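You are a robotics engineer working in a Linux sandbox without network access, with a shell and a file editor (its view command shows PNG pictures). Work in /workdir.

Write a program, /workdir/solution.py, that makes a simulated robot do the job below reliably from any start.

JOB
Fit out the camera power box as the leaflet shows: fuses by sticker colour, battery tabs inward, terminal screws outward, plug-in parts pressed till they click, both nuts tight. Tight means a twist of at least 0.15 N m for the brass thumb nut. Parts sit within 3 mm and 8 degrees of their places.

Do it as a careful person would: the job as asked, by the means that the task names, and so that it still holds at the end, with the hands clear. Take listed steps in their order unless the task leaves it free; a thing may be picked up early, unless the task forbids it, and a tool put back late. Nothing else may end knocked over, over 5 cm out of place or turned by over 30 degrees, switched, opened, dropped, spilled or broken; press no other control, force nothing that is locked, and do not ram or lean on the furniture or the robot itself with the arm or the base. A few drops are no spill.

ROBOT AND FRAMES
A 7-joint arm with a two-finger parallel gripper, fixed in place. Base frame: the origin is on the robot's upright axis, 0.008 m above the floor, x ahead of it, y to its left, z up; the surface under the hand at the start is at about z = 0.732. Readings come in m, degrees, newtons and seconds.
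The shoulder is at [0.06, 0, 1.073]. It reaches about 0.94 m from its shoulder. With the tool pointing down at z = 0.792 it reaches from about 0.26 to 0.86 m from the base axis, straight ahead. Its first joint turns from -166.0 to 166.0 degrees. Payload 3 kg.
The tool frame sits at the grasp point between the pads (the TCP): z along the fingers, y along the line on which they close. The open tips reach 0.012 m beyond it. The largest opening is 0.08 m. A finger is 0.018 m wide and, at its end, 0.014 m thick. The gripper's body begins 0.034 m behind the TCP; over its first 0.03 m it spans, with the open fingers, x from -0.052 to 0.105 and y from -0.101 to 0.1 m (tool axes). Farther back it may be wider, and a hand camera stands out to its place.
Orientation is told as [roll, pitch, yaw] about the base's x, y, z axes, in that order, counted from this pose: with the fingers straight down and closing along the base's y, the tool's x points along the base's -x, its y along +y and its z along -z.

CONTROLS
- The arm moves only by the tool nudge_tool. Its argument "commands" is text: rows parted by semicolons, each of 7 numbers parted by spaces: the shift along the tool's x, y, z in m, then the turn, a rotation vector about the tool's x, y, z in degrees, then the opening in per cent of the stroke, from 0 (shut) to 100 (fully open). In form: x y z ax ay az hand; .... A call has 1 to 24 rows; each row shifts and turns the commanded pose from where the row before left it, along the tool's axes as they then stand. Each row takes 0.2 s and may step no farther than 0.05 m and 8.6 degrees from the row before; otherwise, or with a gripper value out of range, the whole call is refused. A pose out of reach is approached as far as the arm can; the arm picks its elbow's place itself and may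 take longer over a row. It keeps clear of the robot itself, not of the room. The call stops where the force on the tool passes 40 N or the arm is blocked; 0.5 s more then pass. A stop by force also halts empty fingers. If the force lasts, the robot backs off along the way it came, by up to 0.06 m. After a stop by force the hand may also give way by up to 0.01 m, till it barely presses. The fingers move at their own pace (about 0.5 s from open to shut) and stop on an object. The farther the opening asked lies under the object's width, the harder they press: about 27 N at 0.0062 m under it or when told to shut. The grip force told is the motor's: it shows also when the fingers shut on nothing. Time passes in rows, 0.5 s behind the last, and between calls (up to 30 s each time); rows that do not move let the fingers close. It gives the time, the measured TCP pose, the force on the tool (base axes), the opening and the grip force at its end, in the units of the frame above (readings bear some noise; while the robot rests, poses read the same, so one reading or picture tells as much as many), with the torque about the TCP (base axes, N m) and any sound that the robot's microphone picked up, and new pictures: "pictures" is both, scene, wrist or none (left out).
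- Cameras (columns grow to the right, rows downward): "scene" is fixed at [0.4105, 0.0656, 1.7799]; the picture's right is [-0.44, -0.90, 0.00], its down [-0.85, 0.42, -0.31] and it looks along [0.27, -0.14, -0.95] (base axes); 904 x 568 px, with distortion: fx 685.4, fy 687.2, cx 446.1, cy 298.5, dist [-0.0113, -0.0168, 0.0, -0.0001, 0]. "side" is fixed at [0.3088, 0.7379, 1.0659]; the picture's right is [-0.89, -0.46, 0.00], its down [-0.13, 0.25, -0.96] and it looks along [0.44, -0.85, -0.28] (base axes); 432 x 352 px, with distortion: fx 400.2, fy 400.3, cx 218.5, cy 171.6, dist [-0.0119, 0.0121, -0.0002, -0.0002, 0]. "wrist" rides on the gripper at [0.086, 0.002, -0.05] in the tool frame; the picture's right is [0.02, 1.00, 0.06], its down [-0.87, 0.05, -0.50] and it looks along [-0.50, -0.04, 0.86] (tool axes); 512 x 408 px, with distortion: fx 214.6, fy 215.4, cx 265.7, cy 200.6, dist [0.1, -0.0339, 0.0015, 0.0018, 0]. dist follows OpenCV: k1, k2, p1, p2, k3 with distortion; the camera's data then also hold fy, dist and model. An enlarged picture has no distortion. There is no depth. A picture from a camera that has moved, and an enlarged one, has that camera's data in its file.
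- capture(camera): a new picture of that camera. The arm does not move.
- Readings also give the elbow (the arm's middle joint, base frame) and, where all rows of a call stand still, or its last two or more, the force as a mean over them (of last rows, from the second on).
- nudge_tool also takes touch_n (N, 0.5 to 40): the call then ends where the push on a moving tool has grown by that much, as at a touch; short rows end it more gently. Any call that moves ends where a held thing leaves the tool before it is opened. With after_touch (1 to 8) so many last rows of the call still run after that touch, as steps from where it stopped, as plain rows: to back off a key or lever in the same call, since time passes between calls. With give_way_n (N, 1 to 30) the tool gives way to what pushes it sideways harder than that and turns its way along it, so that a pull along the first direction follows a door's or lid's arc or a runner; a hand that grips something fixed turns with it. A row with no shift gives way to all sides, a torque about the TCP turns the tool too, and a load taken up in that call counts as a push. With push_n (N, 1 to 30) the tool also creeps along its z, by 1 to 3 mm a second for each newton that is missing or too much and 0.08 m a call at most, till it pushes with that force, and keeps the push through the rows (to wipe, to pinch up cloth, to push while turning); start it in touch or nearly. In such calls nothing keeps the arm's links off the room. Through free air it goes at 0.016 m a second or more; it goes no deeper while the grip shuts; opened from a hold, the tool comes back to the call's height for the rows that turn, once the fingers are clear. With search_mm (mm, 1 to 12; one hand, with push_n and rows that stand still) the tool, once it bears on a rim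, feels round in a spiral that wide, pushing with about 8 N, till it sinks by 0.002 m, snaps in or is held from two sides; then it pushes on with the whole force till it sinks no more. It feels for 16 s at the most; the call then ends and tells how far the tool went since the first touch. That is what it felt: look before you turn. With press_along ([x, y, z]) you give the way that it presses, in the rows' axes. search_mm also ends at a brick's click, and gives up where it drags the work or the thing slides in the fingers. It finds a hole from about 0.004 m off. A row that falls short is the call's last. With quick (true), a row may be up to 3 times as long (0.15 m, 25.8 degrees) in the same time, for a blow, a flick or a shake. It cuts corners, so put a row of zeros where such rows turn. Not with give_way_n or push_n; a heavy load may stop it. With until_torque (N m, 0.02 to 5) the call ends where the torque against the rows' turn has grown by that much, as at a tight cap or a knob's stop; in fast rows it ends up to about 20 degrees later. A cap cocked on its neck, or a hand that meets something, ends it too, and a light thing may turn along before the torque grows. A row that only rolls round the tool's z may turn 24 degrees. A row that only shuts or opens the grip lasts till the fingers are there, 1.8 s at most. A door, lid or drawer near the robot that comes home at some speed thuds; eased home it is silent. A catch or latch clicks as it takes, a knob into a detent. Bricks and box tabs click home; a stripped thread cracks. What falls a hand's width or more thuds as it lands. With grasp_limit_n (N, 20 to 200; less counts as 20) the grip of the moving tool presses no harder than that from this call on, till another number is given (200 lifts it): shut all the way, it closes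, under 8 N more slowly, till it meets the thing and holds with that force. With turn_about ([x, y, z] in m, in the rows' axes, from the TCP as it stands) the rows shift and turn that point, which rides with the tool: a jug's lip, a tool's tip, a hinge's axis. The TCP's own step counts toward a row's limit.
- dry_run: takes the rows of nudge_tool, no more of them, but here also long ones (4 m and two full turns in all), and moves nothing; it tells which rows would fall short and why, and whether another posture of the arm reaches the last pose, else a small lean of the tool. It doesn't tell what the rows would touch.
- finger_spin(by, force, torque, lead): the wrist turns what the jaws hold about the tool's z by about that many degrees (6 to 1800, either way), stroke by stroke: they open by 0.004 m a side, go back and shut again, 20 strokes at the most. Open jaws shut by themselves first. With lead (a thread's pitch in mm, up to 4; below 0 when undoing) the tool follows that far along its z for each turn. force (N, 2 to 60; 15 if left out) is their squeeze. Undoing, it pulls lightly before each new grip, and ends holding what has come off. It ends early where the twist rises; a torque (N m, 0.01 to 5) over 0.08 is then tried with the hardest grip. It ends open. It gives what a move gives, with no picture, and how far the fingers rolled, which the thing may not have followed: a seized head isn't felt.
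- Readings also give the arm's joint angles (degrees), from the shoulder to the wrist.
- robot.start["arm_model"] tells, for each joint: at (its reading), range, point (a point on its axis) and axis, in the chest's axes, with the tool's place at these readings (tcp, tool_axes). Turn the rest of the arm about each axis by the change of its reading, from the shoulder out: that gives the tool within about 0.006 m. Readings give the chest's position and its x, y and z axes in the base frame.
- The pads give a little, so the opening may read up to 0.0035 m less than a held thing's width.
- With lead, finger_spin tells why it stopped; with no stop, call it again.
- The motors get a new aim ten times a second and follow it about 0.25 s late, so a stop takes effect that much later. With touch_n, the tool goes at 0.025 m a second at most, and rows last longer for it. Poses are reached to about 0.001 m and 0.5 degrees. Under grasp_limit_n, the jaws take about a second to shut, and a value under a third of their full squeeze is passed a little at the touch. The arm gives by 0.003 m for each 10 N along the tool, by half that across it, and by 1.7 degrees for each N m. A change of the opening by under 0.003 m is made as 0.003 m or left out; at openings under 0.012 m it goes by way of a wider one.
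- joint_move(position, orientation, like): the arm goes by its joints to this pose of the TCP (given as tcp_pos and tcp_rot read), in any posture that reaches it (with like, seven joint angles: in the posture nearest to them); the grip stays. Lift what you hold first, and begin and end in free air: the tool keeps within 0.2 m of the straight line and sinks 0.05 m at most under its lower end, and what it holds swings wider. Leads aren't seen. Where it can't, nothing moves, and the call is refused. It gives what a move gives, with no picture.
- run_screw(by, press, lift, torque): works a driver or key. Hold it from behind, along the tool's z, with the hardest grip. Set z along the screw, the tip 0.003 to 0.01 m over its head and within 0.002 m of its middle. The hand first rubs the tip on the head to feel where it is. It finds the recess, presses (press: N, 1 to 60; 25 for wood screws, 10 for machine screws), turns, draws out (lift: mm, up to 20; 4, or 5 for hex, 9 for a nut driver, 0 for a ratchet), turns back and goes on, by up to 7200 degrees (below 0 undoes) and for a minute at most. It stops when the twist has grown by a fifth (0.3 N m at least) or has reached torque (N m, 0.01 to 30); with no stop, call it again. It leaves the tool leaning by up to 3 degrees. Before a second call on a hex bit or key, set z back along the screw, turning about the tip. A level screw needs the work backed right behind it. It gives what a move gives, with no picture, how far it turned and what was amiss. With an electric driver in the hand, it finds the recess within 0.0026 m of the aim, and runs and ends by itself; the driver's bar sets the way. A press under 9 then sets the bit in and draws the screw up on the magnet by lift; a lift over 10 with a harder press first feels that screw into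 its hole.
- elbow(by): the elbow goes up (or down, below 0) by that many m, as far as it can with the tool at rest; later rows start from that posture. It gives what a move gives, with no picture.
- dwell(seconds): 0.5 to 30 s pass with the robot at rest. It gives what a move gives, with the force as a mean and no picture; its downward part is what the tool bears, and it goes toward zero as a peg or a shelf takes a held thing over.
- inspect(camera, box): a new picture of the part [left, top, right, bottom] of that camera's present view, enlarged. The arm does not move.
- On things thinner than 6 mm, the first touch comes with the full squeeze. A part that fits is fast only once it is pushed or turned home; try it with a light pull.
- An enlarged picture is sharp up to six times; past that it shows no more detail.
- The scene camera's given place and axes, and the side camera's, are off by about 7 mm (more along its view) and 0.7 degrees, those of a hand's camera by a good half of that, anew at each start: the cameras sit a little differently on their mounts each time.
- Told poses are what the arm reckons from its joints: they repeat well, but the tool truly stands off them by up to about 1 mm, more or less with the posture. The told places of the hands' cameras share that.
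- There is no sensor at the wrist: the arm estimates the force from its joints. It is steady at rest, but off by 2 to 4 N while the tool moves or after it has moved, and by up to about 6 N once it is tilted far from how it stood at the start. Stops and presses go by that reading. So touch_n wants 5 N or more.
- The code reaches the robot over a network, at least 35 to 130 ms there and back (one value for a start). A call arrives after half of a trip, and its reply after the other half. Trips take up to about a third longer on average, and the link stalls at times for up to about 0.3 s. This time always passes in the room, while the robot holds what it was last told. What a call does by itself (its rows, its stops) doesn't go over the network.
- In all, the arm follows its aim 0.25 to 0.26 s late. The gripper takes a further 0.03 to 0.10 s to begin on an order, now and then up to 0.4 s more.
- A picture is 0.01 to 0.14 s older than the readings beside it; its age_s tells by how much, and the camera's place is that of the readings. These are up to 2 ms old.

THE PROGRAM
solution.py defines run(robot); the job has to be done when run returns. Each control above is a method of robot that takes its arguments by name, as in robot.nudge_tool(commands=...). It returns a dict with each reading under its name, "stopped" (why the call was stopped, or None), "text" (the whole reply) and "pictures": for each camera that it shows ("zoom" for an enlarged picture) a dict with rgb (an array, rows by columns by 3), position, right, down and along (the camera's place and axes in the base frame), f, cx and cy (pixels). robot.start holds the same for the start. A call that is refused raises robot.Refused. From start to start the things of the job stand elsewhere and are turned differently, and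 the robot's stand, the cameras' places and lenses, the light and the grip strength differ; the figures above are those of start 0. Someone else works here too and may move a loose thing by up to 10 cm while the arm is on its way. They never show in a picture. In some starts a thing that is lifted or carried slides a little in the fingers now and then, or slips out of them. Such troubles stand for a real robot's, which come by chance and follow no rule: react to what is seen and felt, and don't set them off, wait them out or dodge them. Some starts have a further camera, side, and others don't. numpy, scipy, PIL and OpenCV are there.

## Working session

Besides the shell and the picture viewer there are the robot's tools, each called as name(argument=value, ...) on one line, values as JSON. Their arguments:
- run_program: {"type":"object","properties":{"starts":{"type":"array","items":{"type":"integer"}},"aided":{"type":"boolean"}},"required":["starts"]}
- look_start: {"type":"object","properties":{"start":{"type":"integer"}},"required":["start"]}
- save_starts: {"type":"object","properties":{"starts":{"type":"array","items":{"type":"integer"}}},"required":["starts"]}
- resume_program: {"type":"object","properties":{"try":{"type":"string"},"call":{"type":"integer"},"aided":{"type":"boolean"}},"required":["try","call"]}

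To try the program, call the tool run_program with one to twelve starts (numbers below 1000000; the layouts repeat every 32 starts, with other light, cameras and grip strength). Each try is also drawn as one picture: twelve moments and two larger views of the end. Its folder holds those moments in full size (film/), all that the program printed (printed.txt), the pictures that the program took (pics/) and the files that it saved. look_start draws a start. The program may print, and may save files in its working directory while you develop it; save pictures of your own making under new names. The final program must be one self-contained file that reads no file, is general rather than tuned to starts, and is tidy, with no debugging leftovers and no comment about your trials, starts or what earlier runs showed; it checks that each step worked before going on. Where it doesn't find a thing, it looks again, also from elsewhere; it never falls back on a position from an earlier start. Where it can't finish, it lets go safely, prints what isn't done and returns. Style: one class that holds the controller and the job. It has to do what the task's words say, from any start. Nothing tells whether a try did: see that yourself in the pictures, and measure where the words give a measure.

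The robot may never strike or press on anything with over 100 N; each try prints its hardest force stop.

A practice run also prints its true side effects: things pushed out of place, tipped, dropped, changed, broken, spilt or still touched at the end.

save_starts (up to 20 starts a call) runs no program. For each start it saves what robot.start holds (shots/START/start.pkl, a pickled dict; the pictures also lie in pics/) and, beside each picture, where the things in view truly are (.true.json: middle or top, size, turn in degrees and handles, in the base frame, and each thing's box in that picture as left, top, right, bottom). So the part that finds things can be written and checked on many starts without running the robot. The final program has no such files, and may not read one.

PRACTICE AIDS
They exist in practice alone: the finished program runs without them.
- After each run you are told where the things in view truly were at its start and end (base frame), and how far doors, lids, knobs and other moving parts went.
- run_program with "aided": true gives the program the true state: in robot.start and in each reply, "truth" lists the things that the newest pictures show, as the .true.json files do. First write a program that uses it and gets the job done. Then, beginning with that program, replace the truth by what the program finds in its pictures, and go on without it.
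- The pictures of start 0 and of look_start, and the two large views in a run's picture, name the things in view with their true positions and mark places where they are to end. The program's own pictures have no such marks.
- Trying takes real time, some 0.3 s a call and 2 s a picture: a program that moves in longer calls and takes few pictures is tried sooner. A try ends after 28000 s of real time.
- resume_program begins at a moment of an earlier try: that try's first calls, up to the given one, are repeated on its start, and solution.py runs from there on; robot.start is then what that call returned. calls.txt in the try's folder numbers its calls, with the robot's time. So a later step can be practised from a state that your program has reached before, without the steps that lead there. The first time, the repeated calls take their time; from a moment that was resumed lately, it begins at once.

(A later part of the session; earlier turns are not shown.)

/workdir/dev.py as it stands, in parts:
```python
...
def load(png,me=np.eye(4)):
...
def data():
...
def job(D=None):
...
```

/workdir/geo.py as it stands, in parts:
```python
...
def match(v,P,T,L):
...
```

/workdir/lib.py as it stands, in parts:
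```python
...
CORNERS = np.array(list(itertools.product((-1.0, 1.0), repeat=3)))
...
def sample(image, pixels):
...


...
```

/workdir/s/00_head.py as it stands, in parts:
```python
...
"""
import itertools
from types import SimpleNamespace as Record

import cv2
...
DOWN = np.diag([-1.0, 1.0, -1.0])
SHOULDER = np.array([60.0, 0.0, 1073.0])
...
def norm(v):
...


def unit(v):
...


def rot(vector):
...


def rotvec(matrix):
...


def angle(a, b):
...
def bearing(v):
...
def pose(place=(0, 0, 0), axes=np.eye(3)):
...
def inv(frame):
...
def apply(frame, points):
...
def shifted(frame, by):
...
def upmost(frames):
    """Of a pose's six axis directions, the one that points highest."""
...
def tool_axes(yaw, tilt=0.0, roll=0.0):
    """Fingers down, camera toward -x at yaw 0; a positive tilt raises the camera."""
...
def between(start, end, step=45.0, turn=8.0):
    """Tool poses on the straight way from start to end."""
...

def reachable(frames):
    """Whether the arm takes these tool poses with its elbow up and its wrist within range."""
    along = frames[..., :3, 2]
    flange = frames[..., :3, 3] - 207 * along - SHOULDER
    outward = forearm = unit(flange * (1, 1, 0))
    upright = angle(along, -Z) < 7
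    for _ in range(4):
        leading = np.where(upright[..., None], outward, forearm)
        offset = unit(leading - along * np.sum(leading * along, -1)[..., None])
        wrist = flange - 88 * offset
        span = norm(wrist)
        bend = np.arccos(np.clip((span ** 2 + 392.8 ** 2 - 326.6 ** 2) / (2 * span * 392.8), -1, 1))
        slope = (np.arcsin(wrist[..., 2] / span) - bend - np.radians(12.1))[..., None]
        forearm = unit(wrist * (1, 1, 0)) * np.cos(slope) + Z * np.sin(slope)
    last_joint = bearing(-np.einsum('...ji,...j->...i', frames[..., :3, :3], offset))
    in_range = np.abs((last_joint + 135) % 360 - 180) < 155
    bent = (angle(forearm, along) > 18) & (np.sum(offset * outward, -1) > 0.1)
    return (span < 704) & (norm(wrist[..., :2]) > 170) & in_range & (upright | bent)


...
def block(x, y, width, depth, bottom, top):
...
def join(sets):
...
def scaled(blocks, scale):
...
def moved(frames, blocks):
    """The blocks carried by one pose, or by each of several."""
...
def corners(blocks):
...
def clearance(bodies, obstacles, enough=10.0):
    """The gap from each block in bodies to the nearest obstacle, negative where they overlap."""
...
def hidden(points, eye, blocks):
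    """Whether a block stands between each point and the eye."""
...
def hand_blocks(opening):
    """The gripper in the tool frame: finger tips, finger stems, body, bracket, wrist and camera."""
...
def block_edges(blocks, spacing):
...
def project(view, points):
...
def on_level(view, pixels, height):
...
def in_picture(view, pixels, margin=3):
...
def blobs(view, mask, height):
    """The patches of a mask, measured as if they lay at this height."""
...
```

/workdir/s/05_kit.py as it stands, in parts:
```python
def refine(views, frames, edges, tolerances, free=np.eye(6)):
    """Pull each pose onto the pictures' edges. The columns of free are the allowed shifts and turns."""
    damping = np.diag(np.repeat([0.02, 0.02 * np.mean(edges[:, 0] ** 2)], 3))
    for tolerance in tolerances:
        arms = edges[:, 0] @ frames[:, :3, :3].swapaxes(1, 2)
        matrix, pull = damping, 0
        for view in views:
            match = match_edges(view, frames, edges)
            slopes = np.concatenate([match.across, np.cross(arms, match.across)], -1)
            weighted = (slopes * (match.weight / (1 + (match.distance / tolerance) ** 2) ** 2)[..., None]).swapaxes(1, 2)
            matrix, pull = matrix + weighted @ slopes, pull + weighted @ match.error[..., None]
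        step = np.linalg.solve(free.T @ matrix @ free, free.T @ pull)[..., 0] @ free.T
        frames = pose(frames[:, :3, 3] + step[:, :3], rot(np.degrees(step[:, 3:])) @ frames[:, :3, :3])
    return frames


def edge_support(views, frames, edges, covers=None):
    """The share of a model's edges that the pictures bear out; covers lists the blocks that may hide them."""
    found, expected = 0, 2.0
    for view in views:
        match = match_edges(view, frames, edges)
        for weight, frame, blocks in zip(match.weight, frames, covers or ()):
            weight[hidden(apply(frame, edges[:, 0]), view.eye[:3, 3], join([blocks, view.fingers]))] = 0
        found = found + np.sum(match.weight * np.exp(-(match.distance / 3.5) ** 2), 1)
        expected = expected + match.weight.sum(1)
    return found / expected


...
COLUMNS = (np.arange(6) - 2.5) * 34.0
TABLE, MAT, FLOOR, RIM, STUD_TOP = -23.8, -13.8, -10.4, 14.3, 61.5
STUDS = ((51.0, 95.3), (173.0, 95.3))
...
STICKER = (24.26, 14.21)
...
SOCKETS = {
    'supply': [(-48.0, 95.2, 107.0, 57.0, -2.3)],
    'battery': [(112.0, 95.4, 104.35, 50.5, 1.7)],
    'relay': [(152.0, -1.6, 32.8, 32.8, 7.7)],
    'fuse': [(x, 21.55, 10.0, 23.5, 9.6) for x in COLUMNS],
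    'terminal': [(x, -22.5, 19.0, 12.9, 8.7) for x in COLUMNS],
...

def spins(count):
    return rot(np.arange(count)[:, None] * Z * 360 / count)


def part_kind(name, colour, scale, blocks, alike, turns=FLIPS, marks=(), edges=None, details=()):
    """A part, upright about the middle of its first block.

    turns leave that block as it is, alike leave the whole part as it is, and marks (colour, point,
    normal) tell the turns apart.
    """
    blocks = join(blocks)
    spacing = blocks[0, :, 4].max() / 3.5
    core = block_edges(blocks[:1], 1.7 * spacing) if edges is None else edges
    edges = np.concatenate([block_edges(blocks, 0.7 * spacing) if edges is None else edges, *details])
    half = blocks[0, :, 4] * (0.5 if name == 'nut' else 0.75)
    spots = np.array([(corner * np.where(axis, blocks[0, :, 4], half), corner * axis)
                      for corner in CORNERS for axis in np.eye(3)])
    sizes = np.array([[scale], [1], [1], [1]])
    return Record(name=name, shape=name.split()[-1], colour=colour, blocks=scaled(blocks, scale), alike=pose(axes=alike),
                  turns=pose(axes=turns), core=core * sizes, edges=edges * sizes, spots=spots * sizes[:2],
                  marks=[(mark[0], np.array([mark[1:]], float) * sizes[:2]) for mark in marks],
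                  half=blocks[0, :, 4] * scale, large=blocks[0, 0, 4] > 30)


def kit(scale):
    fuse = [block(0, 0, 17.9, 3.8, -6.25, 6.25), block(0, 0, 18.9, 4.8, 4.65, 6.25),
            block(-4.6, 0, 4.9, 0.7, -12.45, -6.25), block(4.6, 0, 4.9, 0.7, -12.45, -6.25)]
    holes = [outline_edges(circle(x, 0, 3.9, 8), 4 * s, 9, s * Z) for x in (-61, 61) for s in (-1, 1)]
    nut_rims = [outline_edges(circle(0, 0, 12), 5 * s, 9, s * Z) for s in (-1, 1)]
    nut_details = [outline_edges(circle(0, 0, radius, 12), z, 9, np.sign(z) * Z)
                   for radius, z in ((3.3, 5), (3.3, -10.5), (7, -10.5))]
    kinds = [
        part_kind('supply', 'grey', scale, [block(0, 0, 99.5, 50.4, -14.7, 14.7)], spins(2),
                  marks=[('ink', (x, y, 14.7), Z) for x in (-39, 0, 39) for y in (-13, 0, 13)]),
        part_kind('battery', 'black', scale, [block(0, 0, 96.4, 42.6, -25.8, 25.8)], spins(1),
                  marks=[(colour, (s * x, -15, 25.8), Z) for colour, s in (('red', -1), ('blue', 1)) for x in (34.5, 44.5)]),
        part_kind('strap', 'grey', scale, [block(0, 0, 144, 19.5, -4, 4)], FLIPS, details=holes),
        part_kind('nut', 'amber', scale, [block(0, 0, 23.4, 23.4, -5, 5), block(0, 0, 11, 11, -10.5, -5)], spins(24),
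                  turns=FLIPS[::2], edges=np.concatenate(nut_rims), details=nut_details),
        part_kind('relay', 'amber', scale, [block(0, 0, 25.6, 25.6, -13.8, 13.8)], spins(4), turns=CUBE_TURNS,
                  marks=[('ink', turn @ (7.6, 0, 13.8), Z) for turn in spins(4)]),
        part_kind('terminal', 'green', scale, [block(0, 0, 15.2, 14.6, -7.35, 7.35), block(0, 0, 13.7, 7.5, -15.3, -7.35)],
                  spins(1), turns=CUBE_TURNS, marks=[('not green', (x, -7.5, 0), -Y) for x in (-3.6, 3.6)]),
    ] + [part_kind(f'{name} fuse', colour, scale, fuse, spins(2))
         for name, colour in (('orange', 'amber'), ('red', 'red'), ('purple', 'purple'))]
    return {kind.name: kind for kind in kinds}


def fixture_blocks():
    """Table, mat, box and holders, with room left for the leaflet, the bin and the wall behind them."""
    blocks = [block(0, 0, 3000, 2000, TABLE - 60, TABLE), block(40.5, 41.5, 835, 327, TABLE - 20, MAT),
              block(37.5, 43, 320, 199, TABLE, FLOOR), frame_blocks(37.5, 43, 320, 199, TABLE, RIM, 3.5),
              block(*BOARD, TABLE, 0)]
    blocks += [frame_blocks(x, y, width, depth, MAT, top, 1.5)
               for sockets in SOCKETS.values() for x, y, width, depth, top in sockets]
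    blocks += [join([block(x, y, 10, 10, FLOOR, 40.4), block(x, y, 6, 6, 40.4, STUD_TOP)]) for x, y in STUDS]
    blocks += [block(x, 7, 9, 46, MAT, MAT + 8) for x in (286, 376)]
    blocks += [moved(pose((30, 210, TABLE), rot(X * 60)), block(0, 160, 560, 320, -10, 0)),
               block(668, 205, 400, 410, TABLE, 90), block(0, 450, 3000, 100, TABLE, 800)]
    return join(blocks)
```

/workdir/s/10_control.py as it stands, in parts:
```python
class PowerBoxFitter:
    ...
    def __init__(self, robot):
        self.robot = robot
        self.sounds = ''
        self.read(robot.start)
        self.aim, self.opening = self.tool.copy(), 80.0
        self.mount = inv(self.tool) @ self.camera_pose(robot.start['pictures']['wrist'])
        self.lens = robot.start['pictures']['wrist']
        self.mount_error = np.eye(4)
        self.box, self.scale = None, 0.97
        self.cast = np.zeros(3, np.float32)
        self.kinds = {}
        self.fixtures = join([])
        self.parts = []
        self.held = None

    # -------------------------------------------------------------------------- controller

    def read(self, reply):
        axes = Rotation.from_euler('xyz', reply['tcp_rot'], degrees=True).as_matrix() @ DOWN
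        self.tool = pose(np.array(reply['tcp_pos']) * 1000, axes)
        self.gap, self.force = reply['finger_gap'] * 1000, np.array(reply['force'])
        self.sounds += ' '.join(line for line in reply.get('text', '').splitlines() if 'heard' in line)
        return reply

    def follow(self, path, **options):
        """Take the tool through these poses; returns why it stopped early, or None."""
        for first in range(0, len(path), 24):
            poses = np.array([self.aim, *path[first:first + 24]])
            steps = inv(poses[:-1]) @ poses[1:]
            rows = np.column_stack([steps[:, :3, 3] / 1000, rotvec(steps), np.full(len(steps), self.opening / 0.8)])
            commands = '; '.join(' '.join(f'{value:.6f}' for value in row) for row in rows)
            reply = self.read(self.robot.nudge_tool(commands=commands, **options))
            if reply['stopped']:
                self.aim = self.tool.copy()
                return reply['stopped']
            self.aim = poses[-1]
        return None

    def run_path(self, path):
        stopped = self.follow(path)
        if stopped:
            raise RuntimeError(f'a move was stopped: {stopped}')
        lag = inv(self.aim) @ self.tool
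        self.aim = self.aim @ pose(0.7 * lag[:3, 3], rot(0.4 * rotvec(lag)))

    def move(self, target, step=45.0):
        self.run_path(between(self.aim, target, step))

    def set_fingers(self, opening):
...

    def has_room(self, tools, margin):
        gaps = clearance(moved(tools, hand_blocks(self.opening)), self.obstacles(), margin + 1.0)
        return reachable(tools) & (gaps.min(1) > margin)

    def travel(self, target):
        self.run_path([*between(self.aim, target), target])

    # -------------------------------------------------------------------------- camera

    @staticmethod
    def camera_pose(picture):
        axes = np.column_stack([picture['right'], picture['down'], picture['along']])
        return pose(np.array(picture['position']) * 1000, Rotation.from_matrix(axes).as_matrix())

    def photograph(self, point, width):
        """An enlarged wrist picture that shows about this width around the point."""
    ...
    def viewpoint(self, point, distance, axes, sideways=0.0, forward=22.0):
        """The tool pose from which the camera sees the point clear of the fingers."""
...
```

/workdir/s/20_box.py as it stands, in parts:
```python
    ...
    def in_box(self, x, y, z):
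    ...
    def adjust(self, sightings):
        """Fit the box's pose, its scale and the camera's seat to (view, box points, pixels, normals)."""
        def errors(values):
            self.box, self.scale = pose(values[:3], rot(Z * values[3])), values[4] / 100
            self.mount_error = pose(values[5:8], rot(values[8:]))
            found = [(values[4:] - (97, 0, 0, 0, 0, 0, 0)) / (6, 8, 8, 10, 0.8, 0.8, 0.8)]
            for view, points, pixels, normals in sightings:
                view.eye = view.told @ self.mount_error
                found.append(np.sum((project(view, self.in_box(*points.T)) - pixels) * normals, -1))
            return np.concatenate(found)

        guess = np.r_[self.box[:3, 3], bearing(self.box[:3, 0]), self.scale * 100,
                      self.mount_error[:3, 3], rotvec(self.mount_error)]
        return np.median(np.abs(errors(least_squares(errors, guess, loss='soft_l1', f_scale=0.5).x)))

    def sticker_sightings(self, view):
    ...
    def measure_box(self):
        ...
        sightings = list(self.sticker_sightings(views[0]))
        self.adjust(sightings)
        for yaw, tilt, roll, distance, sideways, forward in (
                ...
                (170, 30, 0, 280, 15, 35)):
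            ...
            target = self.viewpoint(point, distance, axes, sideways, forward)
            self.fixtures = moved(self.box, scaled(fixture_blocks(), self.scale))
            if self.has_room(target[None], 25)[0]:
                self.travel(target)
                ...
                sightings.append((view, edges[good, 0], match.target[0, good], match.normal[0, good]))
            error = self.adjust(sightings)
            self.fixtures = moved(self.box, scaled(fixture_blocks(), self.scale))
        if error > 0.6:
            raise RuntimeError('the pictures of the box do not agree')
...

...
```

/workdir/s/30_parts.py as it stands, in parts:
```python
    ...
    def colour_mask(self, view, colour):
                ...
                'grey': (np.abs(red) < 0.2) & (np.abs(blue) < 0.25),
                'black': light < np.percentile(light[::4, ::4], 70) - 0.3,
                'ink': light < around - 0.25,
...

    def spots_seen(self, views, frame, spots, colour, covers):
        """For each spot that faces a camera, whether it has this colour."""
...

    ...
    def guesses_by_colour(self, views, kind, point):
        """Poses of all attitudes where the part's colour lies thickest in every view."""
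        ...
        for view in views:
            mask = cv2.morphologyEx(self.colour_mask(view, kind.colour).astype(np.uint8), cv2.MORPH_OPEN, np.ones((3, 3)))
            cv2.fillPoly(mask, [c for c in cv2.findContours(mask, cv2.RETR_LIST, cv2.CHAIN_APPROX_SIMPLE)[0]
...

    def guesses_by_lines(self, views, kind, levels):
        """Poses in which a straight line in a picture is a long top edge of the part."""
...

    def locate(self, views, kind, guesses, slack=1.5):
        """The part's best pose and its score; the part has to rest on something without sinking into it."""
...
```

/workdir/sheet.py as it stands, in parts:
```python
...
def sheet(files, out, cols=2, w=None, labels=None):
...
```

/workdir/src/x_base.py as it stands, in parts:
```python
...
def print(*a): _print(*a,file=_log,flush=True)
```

```bash
cd /workdir
python - <<'E'
p='s/00_head.py'; t=open(p).read()
t=t.replace('''def reachable(frames):
    """Whether the arm takes these tool poses with its elbow up and its wrist within range."""''','''def reachable(frames, passing=False):
    """Whether the arm takes these tool poses: with its elbow up, unless it is only passing through."""''')
t=t.replace("return (span < 704) & (norm(wrist[..., :2]) > 170) & in_range & (upright | bent)","return span < 710 if passing else (span < 705) & (norm(wrist[..., :2]) > 170) & in_range & (upright | bent)")
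t=t.replace("import itertools\n","import itertools\nfrom collections import Counter\n")
open(p,'w').write(t)

p='s/05_kit.py'; t=open(p).read()
t=t.replace('''    """Table, mat, box and holders, with room left for the leaflet, the bin and the wall behind them."""''','''    """Table, mat, box, sockets, holders, studs and the strap's rails."""''')
a=t.index("    blocks += [moved(pose((30, 210")
t=t[:a]+'''    return join(blocks)


def keep_out_blocks():
    """Room for the leaflet, the bin, the wall and a shelf on it."""
    return join([moved(pose((30, 210, TABLE), rot(X * 60)), block(0, 160, 560, 320, -10, 0)),
                 block(668, 205, 400, 410, TABLE, 90), block(0, 450, 3000, 100, TABLE, 800),
                 block(0, 340, 3000, 300, 420, 800)])


'''
t=t.replace('''    core = block_edges(blocks[:1], 1.7 * spacing) if edges is None else edges
''','''    core = block_edges(blocks[:1], 1.7 * spacing) if edges is None else edges
    hull = corners(blocks) if edges is None else np.concatenate([edges, *details])[:, 0]
''').replace("half=blocks[0, :, 4] * scale,","hull=hull * scale, half=blocks[0, :, 4] * scale,").replace("-10.5, -5)], spins(24)","-10.5, -5)], spins(12)")
open(p,'w').write(t)

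p='s/10_control.py'; t=open(p).read()
a=t.index("        self.box, self.scale = None"); b=t.index("    # -------------------------------------------------------------------------- camera")
t=t[:a]+'''        self.box, self.scale = None, 0.97
        self.cast = np.zeros(3, np.float32)
        self.fixtures = self.keep_out = join([])
        self.kinds, self.stickers, self.steps, self.parts = {}, [], [], []
        self.held = None
        self.mishaps = []

    # -------------------------------------------------------------------------- controller

    def read(self, reply):
        axes = Rotation.from_euler('xyz', reply['tcp_rot'], degrees=True).as_matrix() @ DOWN
        self.tool = pose(np.array(reply['tcp_pos']) * 1000, axes)
        self.gap, self.force = reply['finger_gap'] * 1000, np.array(reply['force'])
        self.joints = reply['joint angles']
        self.sounds += ' '.join(line for line in reply.get('text', '').splitlines() if 'heard' in line)
        return reply

    def follow(self, path, **options):
        """Take the tool through these poses; returns why it stopped early, or None."""
        stopped = None
        for first in range(0, len(path), 24):
            poses = np.array([self.aim, *path[first:first + 24]])
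            steps = inv(poses[:-1]) @ poses[1:]
            rows = np.column_stack([steps[:, :3, 3] / 1000, rotvec(steps), np.full(len(steps), self.opening / 0.8)])
            commands = '; '.join(' '.join(f'{value:.6f}' for value in row) for row in rows)
            stopped = self.read(self.robot.nudge_tool(commands=commands, **options))['stopped']
            self.aim = self.tool.copy() if stopped else poses[-1]
            if self.held and (self.gap < 1.5 or 'left the tool' in (stopped or '')):
                self.lose_hold()
            if stopped:
                break
        return stopped

    def run_path(self, path):
        """Move through free air; the next move makes up for what the arm lags behind."""
        stopped = self.follow(path)
        if stopped:
            raise RuntimeError(f'a move was {stopped}')
        lag = inv(self.aim) @ self.tool
        self.aim = self.aim @ pose(0.7 * lag[:3, 3], rot(0.4 * rotvec(lag)))

    def move(self, target, step=45.0):
        self.run_path(between(self.aim, target, step))

    def creep(self, target, step=3.0, touch=7.0):
        """Move slowly till the target or a touch; returns the distance that is left."""
        self.follow(between(self.aim, target, step), touch_n=touch)
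        return norm(target[:3, 3] - self.tool[:3, 3])

    def settle(self, target):
        for _ in range(3):
            self.move(target)
            if norm((self.tool - target)[:2, 3]) < 0.3 and norm(rotvec(inv(target) @ self.tool)) < 0.4:
                break

    def set_fingers(self, opening):
        self.opening = float(np.clip(opening, 0, 80))
        self.follow([self.aim])

    def loose_parts(self):
        return [part for part in self.parts if not part.fitted]

    def obstacles(self, but=()):
        return join([self.fixtures] + [part.blocks for part in self.parts if part not in but])

    def headroom(self, tools):
        """How far the hand and its load are from all that is known, and from wherever a loose part could lie."""
        bodies = hand_blocks(max(self.gap, self.opening))
        if self.held:
            bodies = join([bodies, moved(self.held.frame, self.held.kind.blocks)])
        level = 780.0
        if self.box is not None:
            waiting = [np.ptp(step.kind.hull[:, 2]) for step in self.steps if not step.done]
            level = self.in_box(0, 0, MAT)[2] + max(waiting, default=0)
        obstacles = join([self.obstacles(), self.keep_out, block(0, 0, 4000, 4000, 0, level)])
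        return clearance(moved(tools, bodies), obstacles, 12.0).min(-1)

    def above(self, tool):
        tools = shifted(tool, np.arange(0, 200, 3)[:, None] * Z)
        return tools[self.headroom(tools).argmax()]

    def route(self, start, end):
        """The corners of the lowest clear way between two clear poses."""
        middle = between(start, end, 8, 4)
        middle = middle[len(middle) // 2]
        outward = (middle[:3, 3] - SHOULDER) * (1, 1, 0)
        middle = shifted(middle, unit(outward) * 560 - outward)
        routes = [[end]]
        for height in max(start[2, 3], end[2, 3]) + np.array([0, 15, 35, 60, 100, 150]):
            first, via, last = (shifted(tool, Z * (height - tool[2, 3])) for tool in (start, middle, end))
            routes += [[first, last, end], [first, via, last, end]]
        for route in routes:
            tools = np.concatenate([between(a, b, 8, 4) for a, b in zip([start] + route, route)])
            if reachable(tools, passing=True)[len(tools) // 10:].all() and self.headroom(tools).min() > 8:
                return route
        raise RuntimeError('no clear way was found')

    def travel(self, target):
        """Rise clear of things and go to the target, or to the first clear pose above it."""
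        start = self.above(self.aim)
        path = list(between(self.aim, start, 12))
        for corner in self.route(start, self.above(target)):
            if not np.allclose(corner, path[-1]):
                path += [*between(path[-1], corner, 30 if corner[2, 3] < path[-1][2, 3] - 1 else 45), corner]
        self.run_path(path)

'''+t[b:]
t=t.replace("self.aim, self.opening = self.tool.copy(), 80.0","self.aim, self.opening = self.tool.copy(), 80.0")
t+='''    def look_at(self, point, distance, width, sides=(-18, 18), attempt=0):
        """Pictures of the point from these sides; later attempts stand elsewhere."""
        self.opening = 80.0
        ahead = bearing(point - SHOULDER) + (0, 70, -70, 170)[attempt % 4]
        choices = np.array([[self.viewpoint(point, distance + farther, tool_axes(ahead + yaw, tilt), side, forward)
                             for side in sides]
                            for tilt, forward, farther in ((5, 22, 0), (15, 22, 20), (0, 25, 5), (0, 35, 20), (0, 35, 60),
                                                           (-10, 35, 35), (-20, 35, 60), (-30, 35, 110))
                            for yaw in (0, 35, -35, 70, -70, -170)])
        choices = choices[reachable(choices).all(1)]
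        choices = choices[(self.headroom(choices) > 11).all(1)]
        if not len(choices):
            return []
        around = self.obstacles()
        blocked = [sum(hidden(point[None] + 6 * Z, (tool @ self.mount)[:3, 3], around)[0] for tool in tools)
                   for tools in choices]
        views = []
        for tool in sorted(choices[np.argmin(blocked)], key=lambda tool: norm((tool - self.aim)[:3, 3])):
            self.travel(tool)
            if abs(self.joints[2]) > 25 and not views:
                self.read(self.robot.elbow(by=0.3))
                self.aim = self.tool.copy()
                self.move(tool)
            views.append(self.photograph(point, width))
        return views

'''
open(p,'w').write(t)

p='s/20_box.py'; t=open(p).read()
t=t.replace('''            self.fixtures = moved(self.box, scaled(fixture_blocks(), self.scale))
            if self.has_room(target[None], 25)[0]:''','''            if reachable(target) and self.headroom(shifted(target, -20 * Z)) > 11:''')
t=t.replace('''            error = self.adjust(sightings)
            self.fixtures = moved(self.box, scaled(fixture_blocks(), self.scale))
''','''            error = self.adjust(sightings)
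''')
t=t.replace('''        return np.median(np.abs(errors(least_squares(errors, guess, loss='soft_l1', f_scale=0.5).x)))
''','''        left = errors(least_squares(errors, guess, loss='soft_l1', f_scale=0.5).x)
        self.fixtures = moved(self.box, scaled(fixture_blocks(), self.scale))
        self.keep_out = moved(self.box, scaled(keep_out_blocks(), self.scale))
        return np.median(np.abs(left))
''')
open(p,'w').write(t)

p='s/30_parts.py'; t=open(p).read()
t=t.replace("mask = cv2.morphologyEx(self.colour_mask(view, kind.colour).astype(np.uint8), cv2.MORPH_OPEN, np.ones((3, 3)))",
"mask = cv2.morphologyEx(self.unexplained(view, kind.colour), cv2.MORPH_OPEN, np.ones((3, 3)))")
t=t.replace('''    def spots_seen(''','''    def unexplained(self, view, colour, margin=0.5, also=()):
        """Where the colour shows apart from the known parts and these further blocks."""
        mask = self.colour_mask(view, colour).astype(np.uint8)
        known = [part.blocks for part in self.parts if part.kind.colour == colour or part.kind.shape == 'battery']
        for known_block in join([*known, *also]):
            outline = project(view, corners(known_block[None] + (0, 0, 0, 0, margin))).clip(-3000, 3000)
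            cv2.fillConvexPoly(mask, cv2.convexHull(np.rint(outline).astype(np.int32)), 0)
        return mask

    def spots_seen(''')
a=t.index("    def guesses_by_lines"); b=t.index("    def locate")
t=t[:a]+'''    def guesses_by_lines(self, views, kind):
        """Poses, upright or on its side, in which a straight line in a picture is a long top edge of the part."""
        guesses = []
        for view in views:
            lines = [cv2.createLineSegmentDetector().detect(channel)[0] for channel in cv2.split(view.rgb)[:2]]
            lines = np.concatenate([np.zeros((0, 1, 4))] + [found for found in lines if found is not None])
            for level, roll in ((TABLE, 0), (MAT + 3, 0), (RIM - 10, 0), (MAT - 3, 90)):
                length, width, height = np.abs(rot(X * roll) @ kind.half)
                ends = on_level(view, lines.reshape(-1, 2, 2), self.in_box(0, 0, level)[2] + 2 * height)
                share = norm(ends[:, 1] - ends[:, 0]) / (2 * length)
                for start, end in ends[(share > 0.45) & (share < 1.15)]:
                    frame = pose((start + end) / 2, rot(Z * bearing(end - start)))
                    spare = length - norm(end - start) / 2
                    guesses += [frame @ pose((x, side * width, -height), rot(X * roll))
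                                for side in (-1, 1) for x in ((-spare, spare) if spare > 4 else (0,))]
        return np.reshape(guesses, (-1, 4, 4))

'''+t[b:]
open(p,'w').write(t)
E
cat > s/40_search.py <<'E'
    # -------------------------------------------------------------------------- keeping track of the parts

    def note(self, kind, frame, fitted=False):
        frame = min(frame @ kind.alike, key=lambda variant: round(angle(upmost(variant), Z)))
        self.parts.append(Part(kind, frame, moved(frame, kind.blocks), fitted))
        return self.parts[-1]

    def missing(self):
        wanted = Counter(step.kind.name for step in self.steps) - Counter(part.kind.name for part in self.parts)
        return [self.kinds[name] for name in wanted]

    def study(self, point, kinds, attempt=0, hint=None):
        """Look closely at a place and note the missing parts of these kinds that lie there, nearest first."""
        size = max(kind.half.max() for kind in kinds)
        views = self.look_at(point, *((165, 110) if size < 12.5 else (165, 150) if size < 30 else (200, 220)), attempt=attempt)
        found = []
        while views:
            fits = []
            for kind in (kind for kind in self.missing() if any(kind is other for other in kinds)):
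                guesses = self.guesses_by_lines(views, kind) if kind.large else self.guesses_by_colour(views, kind, point)
                if hint is not None and not found:
                    guesses = np.concatenate([guesses, [hint]])
                fits.append((*self.locate(views, kind, guesses), kind))
            frame, score, kind = max(fits, key=lambda fit: fit[1], default=(None, 0, None))
            if score < 0.52:
                break
            found.append(self.note(kind, frame))
        return sorted(found, key=lambda part: norm(part.frame[:3, 3] - point))

    def surface_behind(self, view, point):
        """Where the line of sight through a point meets something, or None outside the work area."""
        points = np.array([on_level(view, project(view, point), height)
                           for height in self.in_box(0, 0, np.arange(60, TABLE + 4, -4))[:, 2]])
        points = points[~hidden(points - 4 * Z, view.eye[:3, 3], self.obstacles())]
        x, y, _ = apply(inv(self.box), points[-1]) / self.scale if len(points) else (0, np.inf, 0)
        at_leaflet, in_bin = y > 215 and -250 < x < 310, x > 490 and y > 10
        return points[-1] if abs(x) < 680 and -400 < y < 330 and not at_leaflet and not in_bin else None

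    def traces(self, view):
        """Places in a wide picture where missing parts may lie, each with the kinds that it may be."""
        printed = {'green': [block(x, y, width, depth, 0, top) for x, y, width, depth, top in SOCKETS['terminal']]}
        for x, kind in zip(COLUMNS, self.stickers):
            printed.setdefault(kind.colour, []).append(block(x, 0, *STICKER, -1, 0))
        traces = []
        for colour, blocks in printed.items():
            kinds = [kind for kind in self.missing() if kind.colour == colour]
            mask = self.unexplained(view, colour, 2, [moved(self.box, scaled(join(blocks), self.scale))])
            for blob in blobs(view, cv2.morphologyEx(mask, cv2.MORPH_OPEN, np.ones((3, 3))), self.box[2, 3] - 8):
                if kinds and 40 < blob.area < 4000:
                    ends = [np.append((blob.centre[:2] + end) / 2, blob.centre[2]) for end in blob.hull]
                    traces += [(point, kinds) for point in [blob.centre] + (ends if blob.sides[1] > 50 else [])]
        traces = [(self.surface_behind(view, point), kinds) for point, kinds in traces]
        for kind in self.missing():
            if kind.large:
                frame, score = self.locate([view], kind, self.guesses_by_lines([view], kind), 9)
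                if score > 0.45:
                    traces.insert(0, (frame[:3, 3], [kind]))
        return [trace for trace in traces if trace[0] is not None]

    def has_gone(self, view, part):
        """Whether a picture shows that the part is no longer where it was."""
        covers = self.obstacles()
        seen = self.spots_seen([view], part.frame, part.kind.spots, part.kind.colour, self.obstacles([part]))
        if len(seen) < 4 or not in_picture(view, project(view, corners(part.blocks))).all():
            return False
        return seen.mean() < 0.25 or part.kind.large and edge_support([view], part.frame[None], part.kind.edges, [covers]) < 0.3

    def search(self, near, thorough=False):
        """Sweep the work area, starting near a point, till all parts are accounted for."""
        for attempt, spots in enumerate((SURVEY, SURVEY + OUTSKIRTS, SURVEY)):
            tried = []
            for spot in sorted((self.in_box(x, y, MAT) for x, y in spots), key=lambda spot: norm(spot - near)):
                if not self.missing() and not (thorough and attempt == 0):
                    return
                for view in self.look_at(spot, 320, 520, (0,), attempt):
                    self.parts = [part for part in self.parts if part.fitted or not self.has_gone(view, part)]
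                    for point, kinds in self.traces(view):
                        kinds = [kind for kind in self.missing() if any(kind is other for other in kinds)]
                        if kinds and not any(norm(point - place) < 10 and colour == kinds[0].colour for place, colour in tried):
                            found = self.study(point, kinds, attempt)
                            tried += [(place, kinds[0].colour) for place in [point] + [part.frame[:3, 3] for part in found]]

    def look_again(self, part):
        """The part as it lies now, or None if it has been moved; then it is searched for."""
        self.parts.remove(part)
        found = self.study(part.frame[:3, 3], [part.kind], hint=part.frame)
        if not found:
            found = self.study(part.frame[:3, 3], [part.kind], 1, part.frame)
        if not found:
            self.search(part.frame[:3, 3])
        return found[0] if found else None

E
python - <<'E'
p='/workdir/s/05_kit.py'; t=open(p).read()
t=t.replace('''FLIPS = ''','''# The middles of the wide pictures that cover the mat and the table round it.
SURVEY = ((310, 80), (300, -90), (30, 30), (30, -170), (-260, -120), (-260, 90))
OUTSKIRTS = ((-480, 60), (-460, -200), (-150, -280), (220, -280), (500, -180))

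FLIPS = ''')
t=t.replace('''def spins(''','''@dataclass(eq=False)
class Part:
    kind: Record
    frame: np.ndarray
    blocks: np.ndarray
    fitted: bool


def spins(''')
open(p,'w').write(t)
p='/workdir/s/00_head.py'; t=open(p).read()
t=t.replace("from types","from dataclasses import dataclass\nfrom types")
open(p,'w').write(t)
E
cat > s/80_job.py <<'E'
    # -------------------------------------------------------------------------- the job

    def list_steps(self):
        """The leaflet's steps in order, each with its part's seat and how far above that the way in begins."""
        def step(kind, x, y, bottom, rim, clicks=False, yaw=0):
            seat = self.box @ pose(np.array([x, y, bottom]) * self.scale - Z * kind.hull[:, 2].min(), rot(Z * yaw))
            return Record(kind=kind, seat=seat, entry=(rim - bottom) * self.scale, clicks=clicks, done=False)

        def plugs(kinds, bottom, clicks=True, yaw=0):
            return [step(kind, x, y, bottom, rim, clicks, yaw) for kind, (x, y, _, _, rim) in zip(kinds, SOCKETS[kinds[0].shape])]

        kinds = self.kinds
        return [plugs([kinds['supply']], FLOOR), plugs([kinds['battery']], FLOOR, False),
                [step(kinds['strap'], *np.mean(STUDS, 0), 41.3, STUD_TOP)],
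                [step(kinds['nut'], x, y, 49.4, STUD_TOP) for x, y in STUDS], plugs([kinds['relay']], 0),
                plugs(self.stickers, 3.1, yaw=90), plugs([kinds['terminal']] * 6, 0.9)]

E
cat >> dev.py <<'E'
def fulljob(D):
    j=job(D); j.steps=sum(j.list_steps(),[]); j.keep_out=moved(j.box,scaled(keep_out_blocks(),j.scale)); return j
E
cat > g3.py <<'E'
from dev import *
F=pickle.load(open('fits.pkl','rb'))
for D in data():
    j=fulljob(D); fits=[x for x in F if x['n']==D['n'] and x['T'] is not None]; t=time.time()
    tr=[(p,k) for v in D['survey'] for p,k in j.traces(v)]
    d=np.array([[norm((p-x['T'][:3,3])[:2]) if any(q.name==x['k'].name for q in k) else 999 for x in fits] for p,k in tr])
    print(D['n'],'%.1fs'%(time.time()-t),len(tr),'max',d.min(0)[d.min(0)<20].max().round(),'missed',[(x['k'].name,apply(inv(j.box),x['T'][:3,3]).round()) for x,m in zip(fits,d.min(0)) if m>20],'false',[(k[0].name,apply(inv(j.box),p).round().tolist()) for (p,k),m in zip(tr,d.min(1)) if m>20][:6])
E
python g3.py
```

```text
0 3.0s 36 max 4.0 missed [('supply', array([-175.,  157.,    1.]))] false [('nut', [293.0, -79.0, -8.0]), ('red fuse', [347.0, 189.0, -8.0]), ('strap', [229.0, 207.0, -6.0]), ('supply', [212.0, 219.0, -0.0]), ('nut', [410.0, -111.0, -8.0]), ('nut', [291.0, -79.0, -8.0])]
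1 3.7s 44 max 7.0 missed [('supply', array([-257.,  146.,    1.]))] false [('supply', [243.0, 271.0, 15.0]), ('nut', [305.0, -76.0, -8.0]), ('red fuse', [404.0, 151.0, -8.0]), ('strap', [154.0, 206.0, -14.0]), ('nut', [304.0, -77.0, -8.0]), ('nut', [390.0, -161.0, -15.0])]
11 5.3s 63 max 4.0 missed [('supply', array([-246.,  177.,    1.])), ('battery', array([320., 101.,  12.])), ('strap', array([325.,  24.,  -2.]))] false [('strap', [182.0, 231.0, 6.0]), ('supply', [140.0, 322.0, 11.0]), ('red fuse', [374.0, 95.0, -8.0]), ('battery', [141.0, -35.0, 47.0]), ('supply', [151.0, -42.0, 35.0]), ('red fuse', [377.0, 124.0, -8.0])]
12 5.1s 64 max 11.0 missed [] false [('battery', [151.0, 265.0, 16.0]), ('red fuse', [317.0, 89.0, -8.0]), ('red fuse', [322.0, 120.0, -8.0]), ('strap', [133.0, 173.0, 2.0]), ('battery', [102.0, 69.0, 34.0]), ('supply', [-45.0, 47.0, 44.0])]
13 5.6s 45 max 7.0 missed [('supply', array([-226.,  146.,    1.])), ('strap', array([316.,  25.,  -3.]))] false [('strap', [167.0, 223.0, 2.0]), ('red fuse', [343.0, 197.0, -8.0]), ('red fuse', [349.0, 236.0, -16.0]), ('strap', [124.0, 168.0, 1.0]), ('battery', [103.0, 70.0, 31.0]), ('supply', [102.0, 61.0, 33.0])]
3 5.3s 58 max 6.0 missed [('strap', array([315.,  19.,  -2.]))] false [('strap', [203.0, 375.0, -14.0]), ('supply', [343.0, -126.0, 21.0]), ('red fuse', [326.0, 122.0, -8.0]), ('supply', [208.0, 272.0, 2.0]), ('red fuse', [325.0, 142.0, -8.0]), ('strap', [133.0, 169.0, -6.0])]
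4 5.2s 58 max 4.0 missed [('supply', array([-208.,  142.,    1.])), ('battery', array([302., 138.,  12.]))] false [('supply', [157.0, 221.0, 13.0]), ('red fuse', [342.0, 136.0, -8.0]), ('red fuse', [344.0, 165.0, -8.0]), ('strap', [127.0, 182.0, -4.0]), ('supply', [104.0, 57.0, 38.0]), ('nut', [318.0, -60.0, -8.0])]
5 4.4s 77 max 4.0 missed [('supply', array([-223.,  159.,    1.])), ('strap', array([341.,   2.,  -3.]))] false [('strap', [147.0, 376.0, -21.0]), ('red fuse', [381.0, 131.0, -8.0]), ('red fuse', [384.0, 160.0, -8.0]), ('battery', [105.0, 68.0, 35.0]), ('nut', [255.0, -60.0, -8.0]), ('nut', [255.0, -60.0, -8.0])]
6 4.7s 63 max 4.0 missed [('strap', array([304.,   9.,  -3.]))] false [('strap', [160.0, 233.0, -7.0]), ('supply', [112.0, 330.0, -2.0]), ('red fuse', [308.0, 86.0, -8.0]), ('red fuse', [311.0, 115.0, -8.0]), ('supply', [-40.0, 49.0, 42.0]), ('nut', [277.0, -58.0, -8.0])]
7 5.3s 61 max 5.0 missed [('supply', array([-239.,  149.,   -0.]))] false [('red fuse', [411.0, 171.0, -8.0]), ('red fuse', [415.0, 199.0, -8.0]), ('strap', [137.0, 177.0, -7.0]), ('nut', [226.0, -76.0, -8.0]), ('nut', [228.0, -74.0, -8.0]), ('nut', [229.0, -75.0, -8.0])]
8 4.8s 63 max 4.0 missed [('supply', array([-320.,  126.,    0.]))] false [('red fuse', [275.0, 123.0, -8.0]), ('red fuse', [280.0, 153.0, -8.0]), ('strap', [-42.0, 178.0, -6.0]), ('battery', [106.0, 74.0, 31.0]), ('supply', [108.0, 83.0, 10.0]), ('nut', [257.0, -40.0, -8.0])]
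9 4.9s 62 max 5.0 missed [('supply', array([-216.,  108.,    1.]))] false [('supply', [395.0, -134.0, -8.0]), ('red fuse', [312.0, 74.0, -8.0]), ('supply', [113.0, 96.0, 10.0]), ('red fuse', [311.0, 95.0, -8.0]), ('strap', [125.0, 181.0, -7.0]), ('supply', [95.0, 62.0, 38.0])]
```

```bash
cd /workdir && cat > g4.py <<'E'
from dev import *
ims=[]
for D in list(data())[:12:2]:
    j=fulljob(D)
    for v in (D['survey'][0],D['survey'][4]):
        m=np.dstack([j.colour_mask(v,c) for c in ('grey','black','ink')]).astype(np.uint8)*255
        ims+=[v.rgb,m]
sheet(ims,'v/a.png',6,256,['']*99)
E
python g4.py
```

```text
(no output)
```

View /workdir/v/a.png

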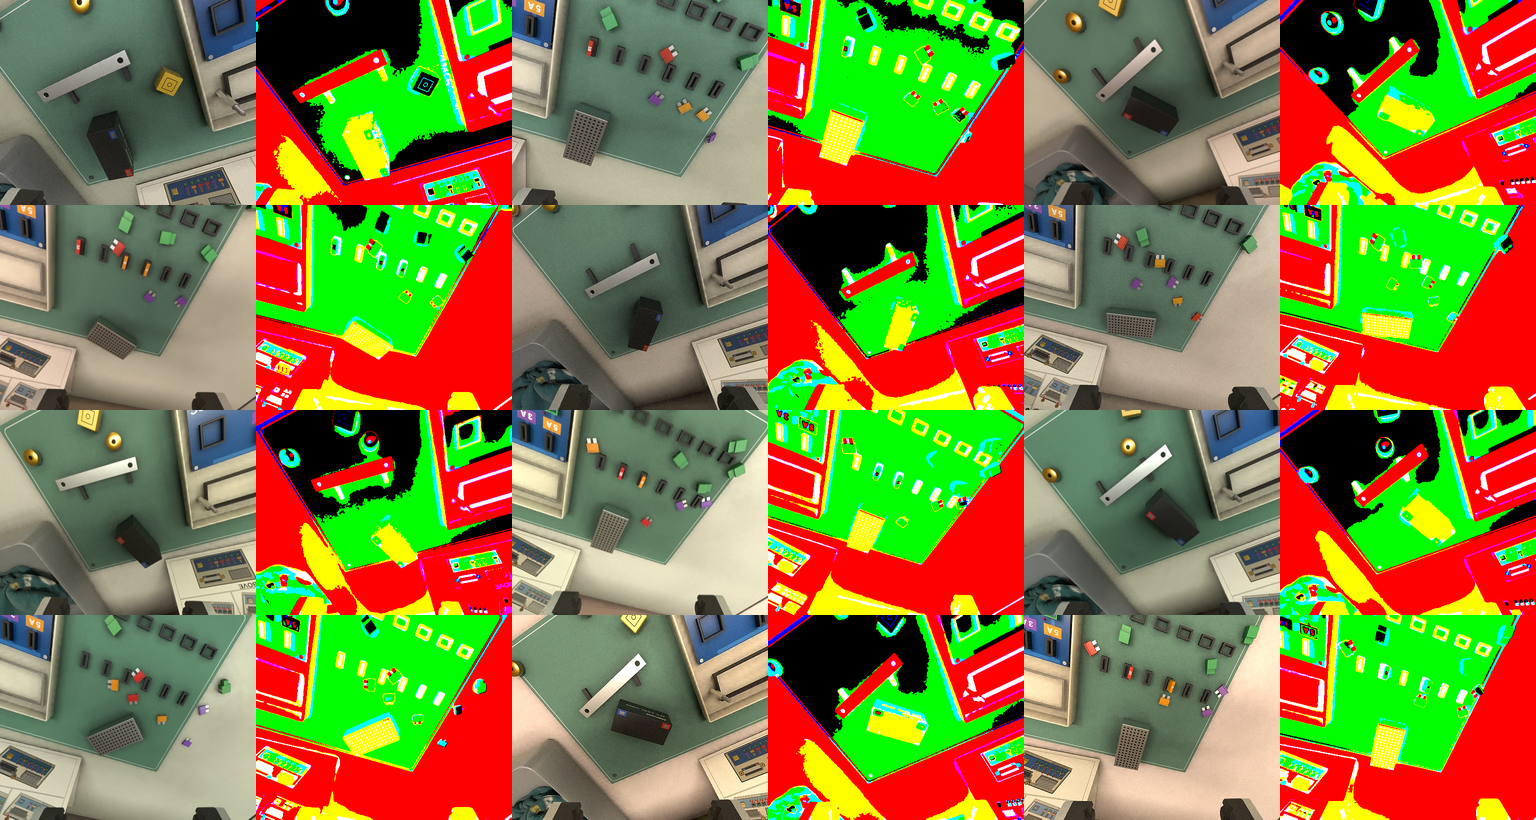

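```bash
cd /workdir && python - <<'E'
p='s/05_kit.py'; t=open(p).read()
t=t.replace("def edge_support(views, frames, edges, covers=None):","def edge_support(views, frames, edges, covers=None, tolerance=3.5):").replace("(match.distance / 3.5)","(match.distance / tolerance)")
open(p,'w').write(t)
p='s/30_parts.py'; t=open(p).read()
t=t.replace('''        return np.reshape(guesses, (-1, 4, 4))
''','''        guesses = np.reshape(guesses, (-1, 4, 4))
        inner = (CORNERS * kind.half * (0.6, 0.4, 0.4)) @ guesses[:, :3, :3].swapaxes(1, 2) + guesses[:, None, :3, 3]
        share = np.mean([sample(self.colour_mask(view, kind.colour), project(view, inner)) for view in views], (0, 2))
        guesses = guesses[share > 0.6]
        return guesses[np.abs(clearance(moved(guesses, kind.blocks), self.obstacles(), 15.0)[:, 0]) < 12]
''')
t=t.replace("'black': light < np.percentile(light[::4, ::4], 70) - 0.3,","'black': (light < np.percentile(light[::4, ::4], 70) - 0.3) & (red > -0.2),")
open(p,'w').write(t)
p='s/40_search.py'; t=open(p).read()
t=t.replace('''        for kind in self.missing():
            if kind.large:
                frame, score = self.locate([view], kind, self.guesses_by_lines([view], kind), 9)
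                if score > 0.45:
                    traces.insert(0, (frame[:3, 3], [kind]))
        return [trace for trace in traces if trace[0] is not None]
''','''        traces = [(point, [kind]) for kind in self.missing() if kind.large for point in self.outlines(view, kind)] + traces
        return [(point, kinds) for point, kinds in traces if self.in_work_area(point)]
''')
a=t.index("    def surface_behind"); b=t.index("    def traces")
t=t[:a]+'''    def in_work_area(self, points):
        x, y, z = apply(inv(self.box), points).T / self.scale
        at_leaflet, in_bin = (y > 215) & (x > -200) & (x < 290), (x > 490) & (y > 10)
        return (np.abs(x) < 680) & (y > -400) & (y < 330) & (z < 100) & ~at_leaflet & ~in_bin

    def surface_behind(self, view, point):
        """Where the line of sight through a point comes to rest on something."""
        points = np.array([on_level(view, project(view, point), height)
                           for height in self.in_box(0, 0, np.arange(108, TABLE + 4, -4))[:, 2]])
        return points[max(0, np.sum(~hidden(points - 4 * Z, view.eye[:3, 3], self.obstacles())) - 1)]

    def outlines(self, view, kind):
        """The likeliest place of a large part in a wide picture, if there is one."""
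        frames = self.guesses_by_lines([view], kind)
        frames = frames[self.in_work_area(frames[:, :3, 3])]
        if not len(frames):
            return []
        frames = refine([view], frames, kind.core, (8, 5, 3, 2), np.eye(6)[:, [0, 1, 5]])
        scores = edge_support([view], frames, kind.edges, tolerance=2.5)
        scores *= in_picture(view, project(view, frames[:, :3, 3]), 20)
        self.dbg = scores.max()
        return [frames[scores.argmax(), :3, 3]] if scores.max() > 0.3 else []

'''+t[b:]
open(p,'w').write(t)
E
cat > g3.py <<'E'
from dev import *
F=pickle.load(open('fits.pkl','rb'))
R={}
for D in data():
    j=fulljob(D)
    for x in F:
        if x['n']==D['n'] and x['k'].large:
            good=[0];bad=[0]
            for v in D['survey']:
                for p in j.outlines(v,j.kinds[x['k'].name]): (good if norm(p-x['T'][:3,3])<25 else bad).append(j.dbg)
            R.setdefault(x['k'].name,[]).append((max(good),max(bad)))
for k in R: print(k); print(np.array(R[k]).T)
E
time python g3.py; python f5.py
```

```text
supply
[[0.55 0.54 0.55 0.65 0.   0.6  0.   0.54 0.62 0.   0.   0.61]
 [0.47 0.6  0.6  0.6  0.55 0.59 0.59 0.56 0.52 0.57 0.64 0.64]]
battery
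[[0.6  0.61 0.67 0.74 0.62 0.7  0.59 0.67 0.68 0.67 0.77 0.64]
 [0.37 0.   0.52 0.57 0.42 0.48 0.54 0.42 0.5  0.57 0.54 0.5 ]]
strap
[[0.56 0.44 0.5  0.5  0.49 0.   0.54 0.49 0.51 0.49 0.48 0.36]
 [0.4  0.44 0.52 0.56 0.48 0.65 0.53 0.47 0.54 0.5  0.54 0.52]]
real	0m21.091s
user	0m21.737s
sys	0m0.597s
Traceback (most recent call last):
  File "/workdir/f5.py", line 14, in <module>
    g=j.guesses_by_lines(vs,k,(TABLE,MAT+3,RIM-10)) if k.large else j.guesses_by_colour(vs,k,l['P']+(4,-3,2))
      ~~~~~~~~~~~~~~~~~~^^^^^^^^^^^^^^^^^^^^^^^^^^^
TypeError: PowerBoxFitter.guesses_by_lines() takes 3 positional arguments but 4 were given
```

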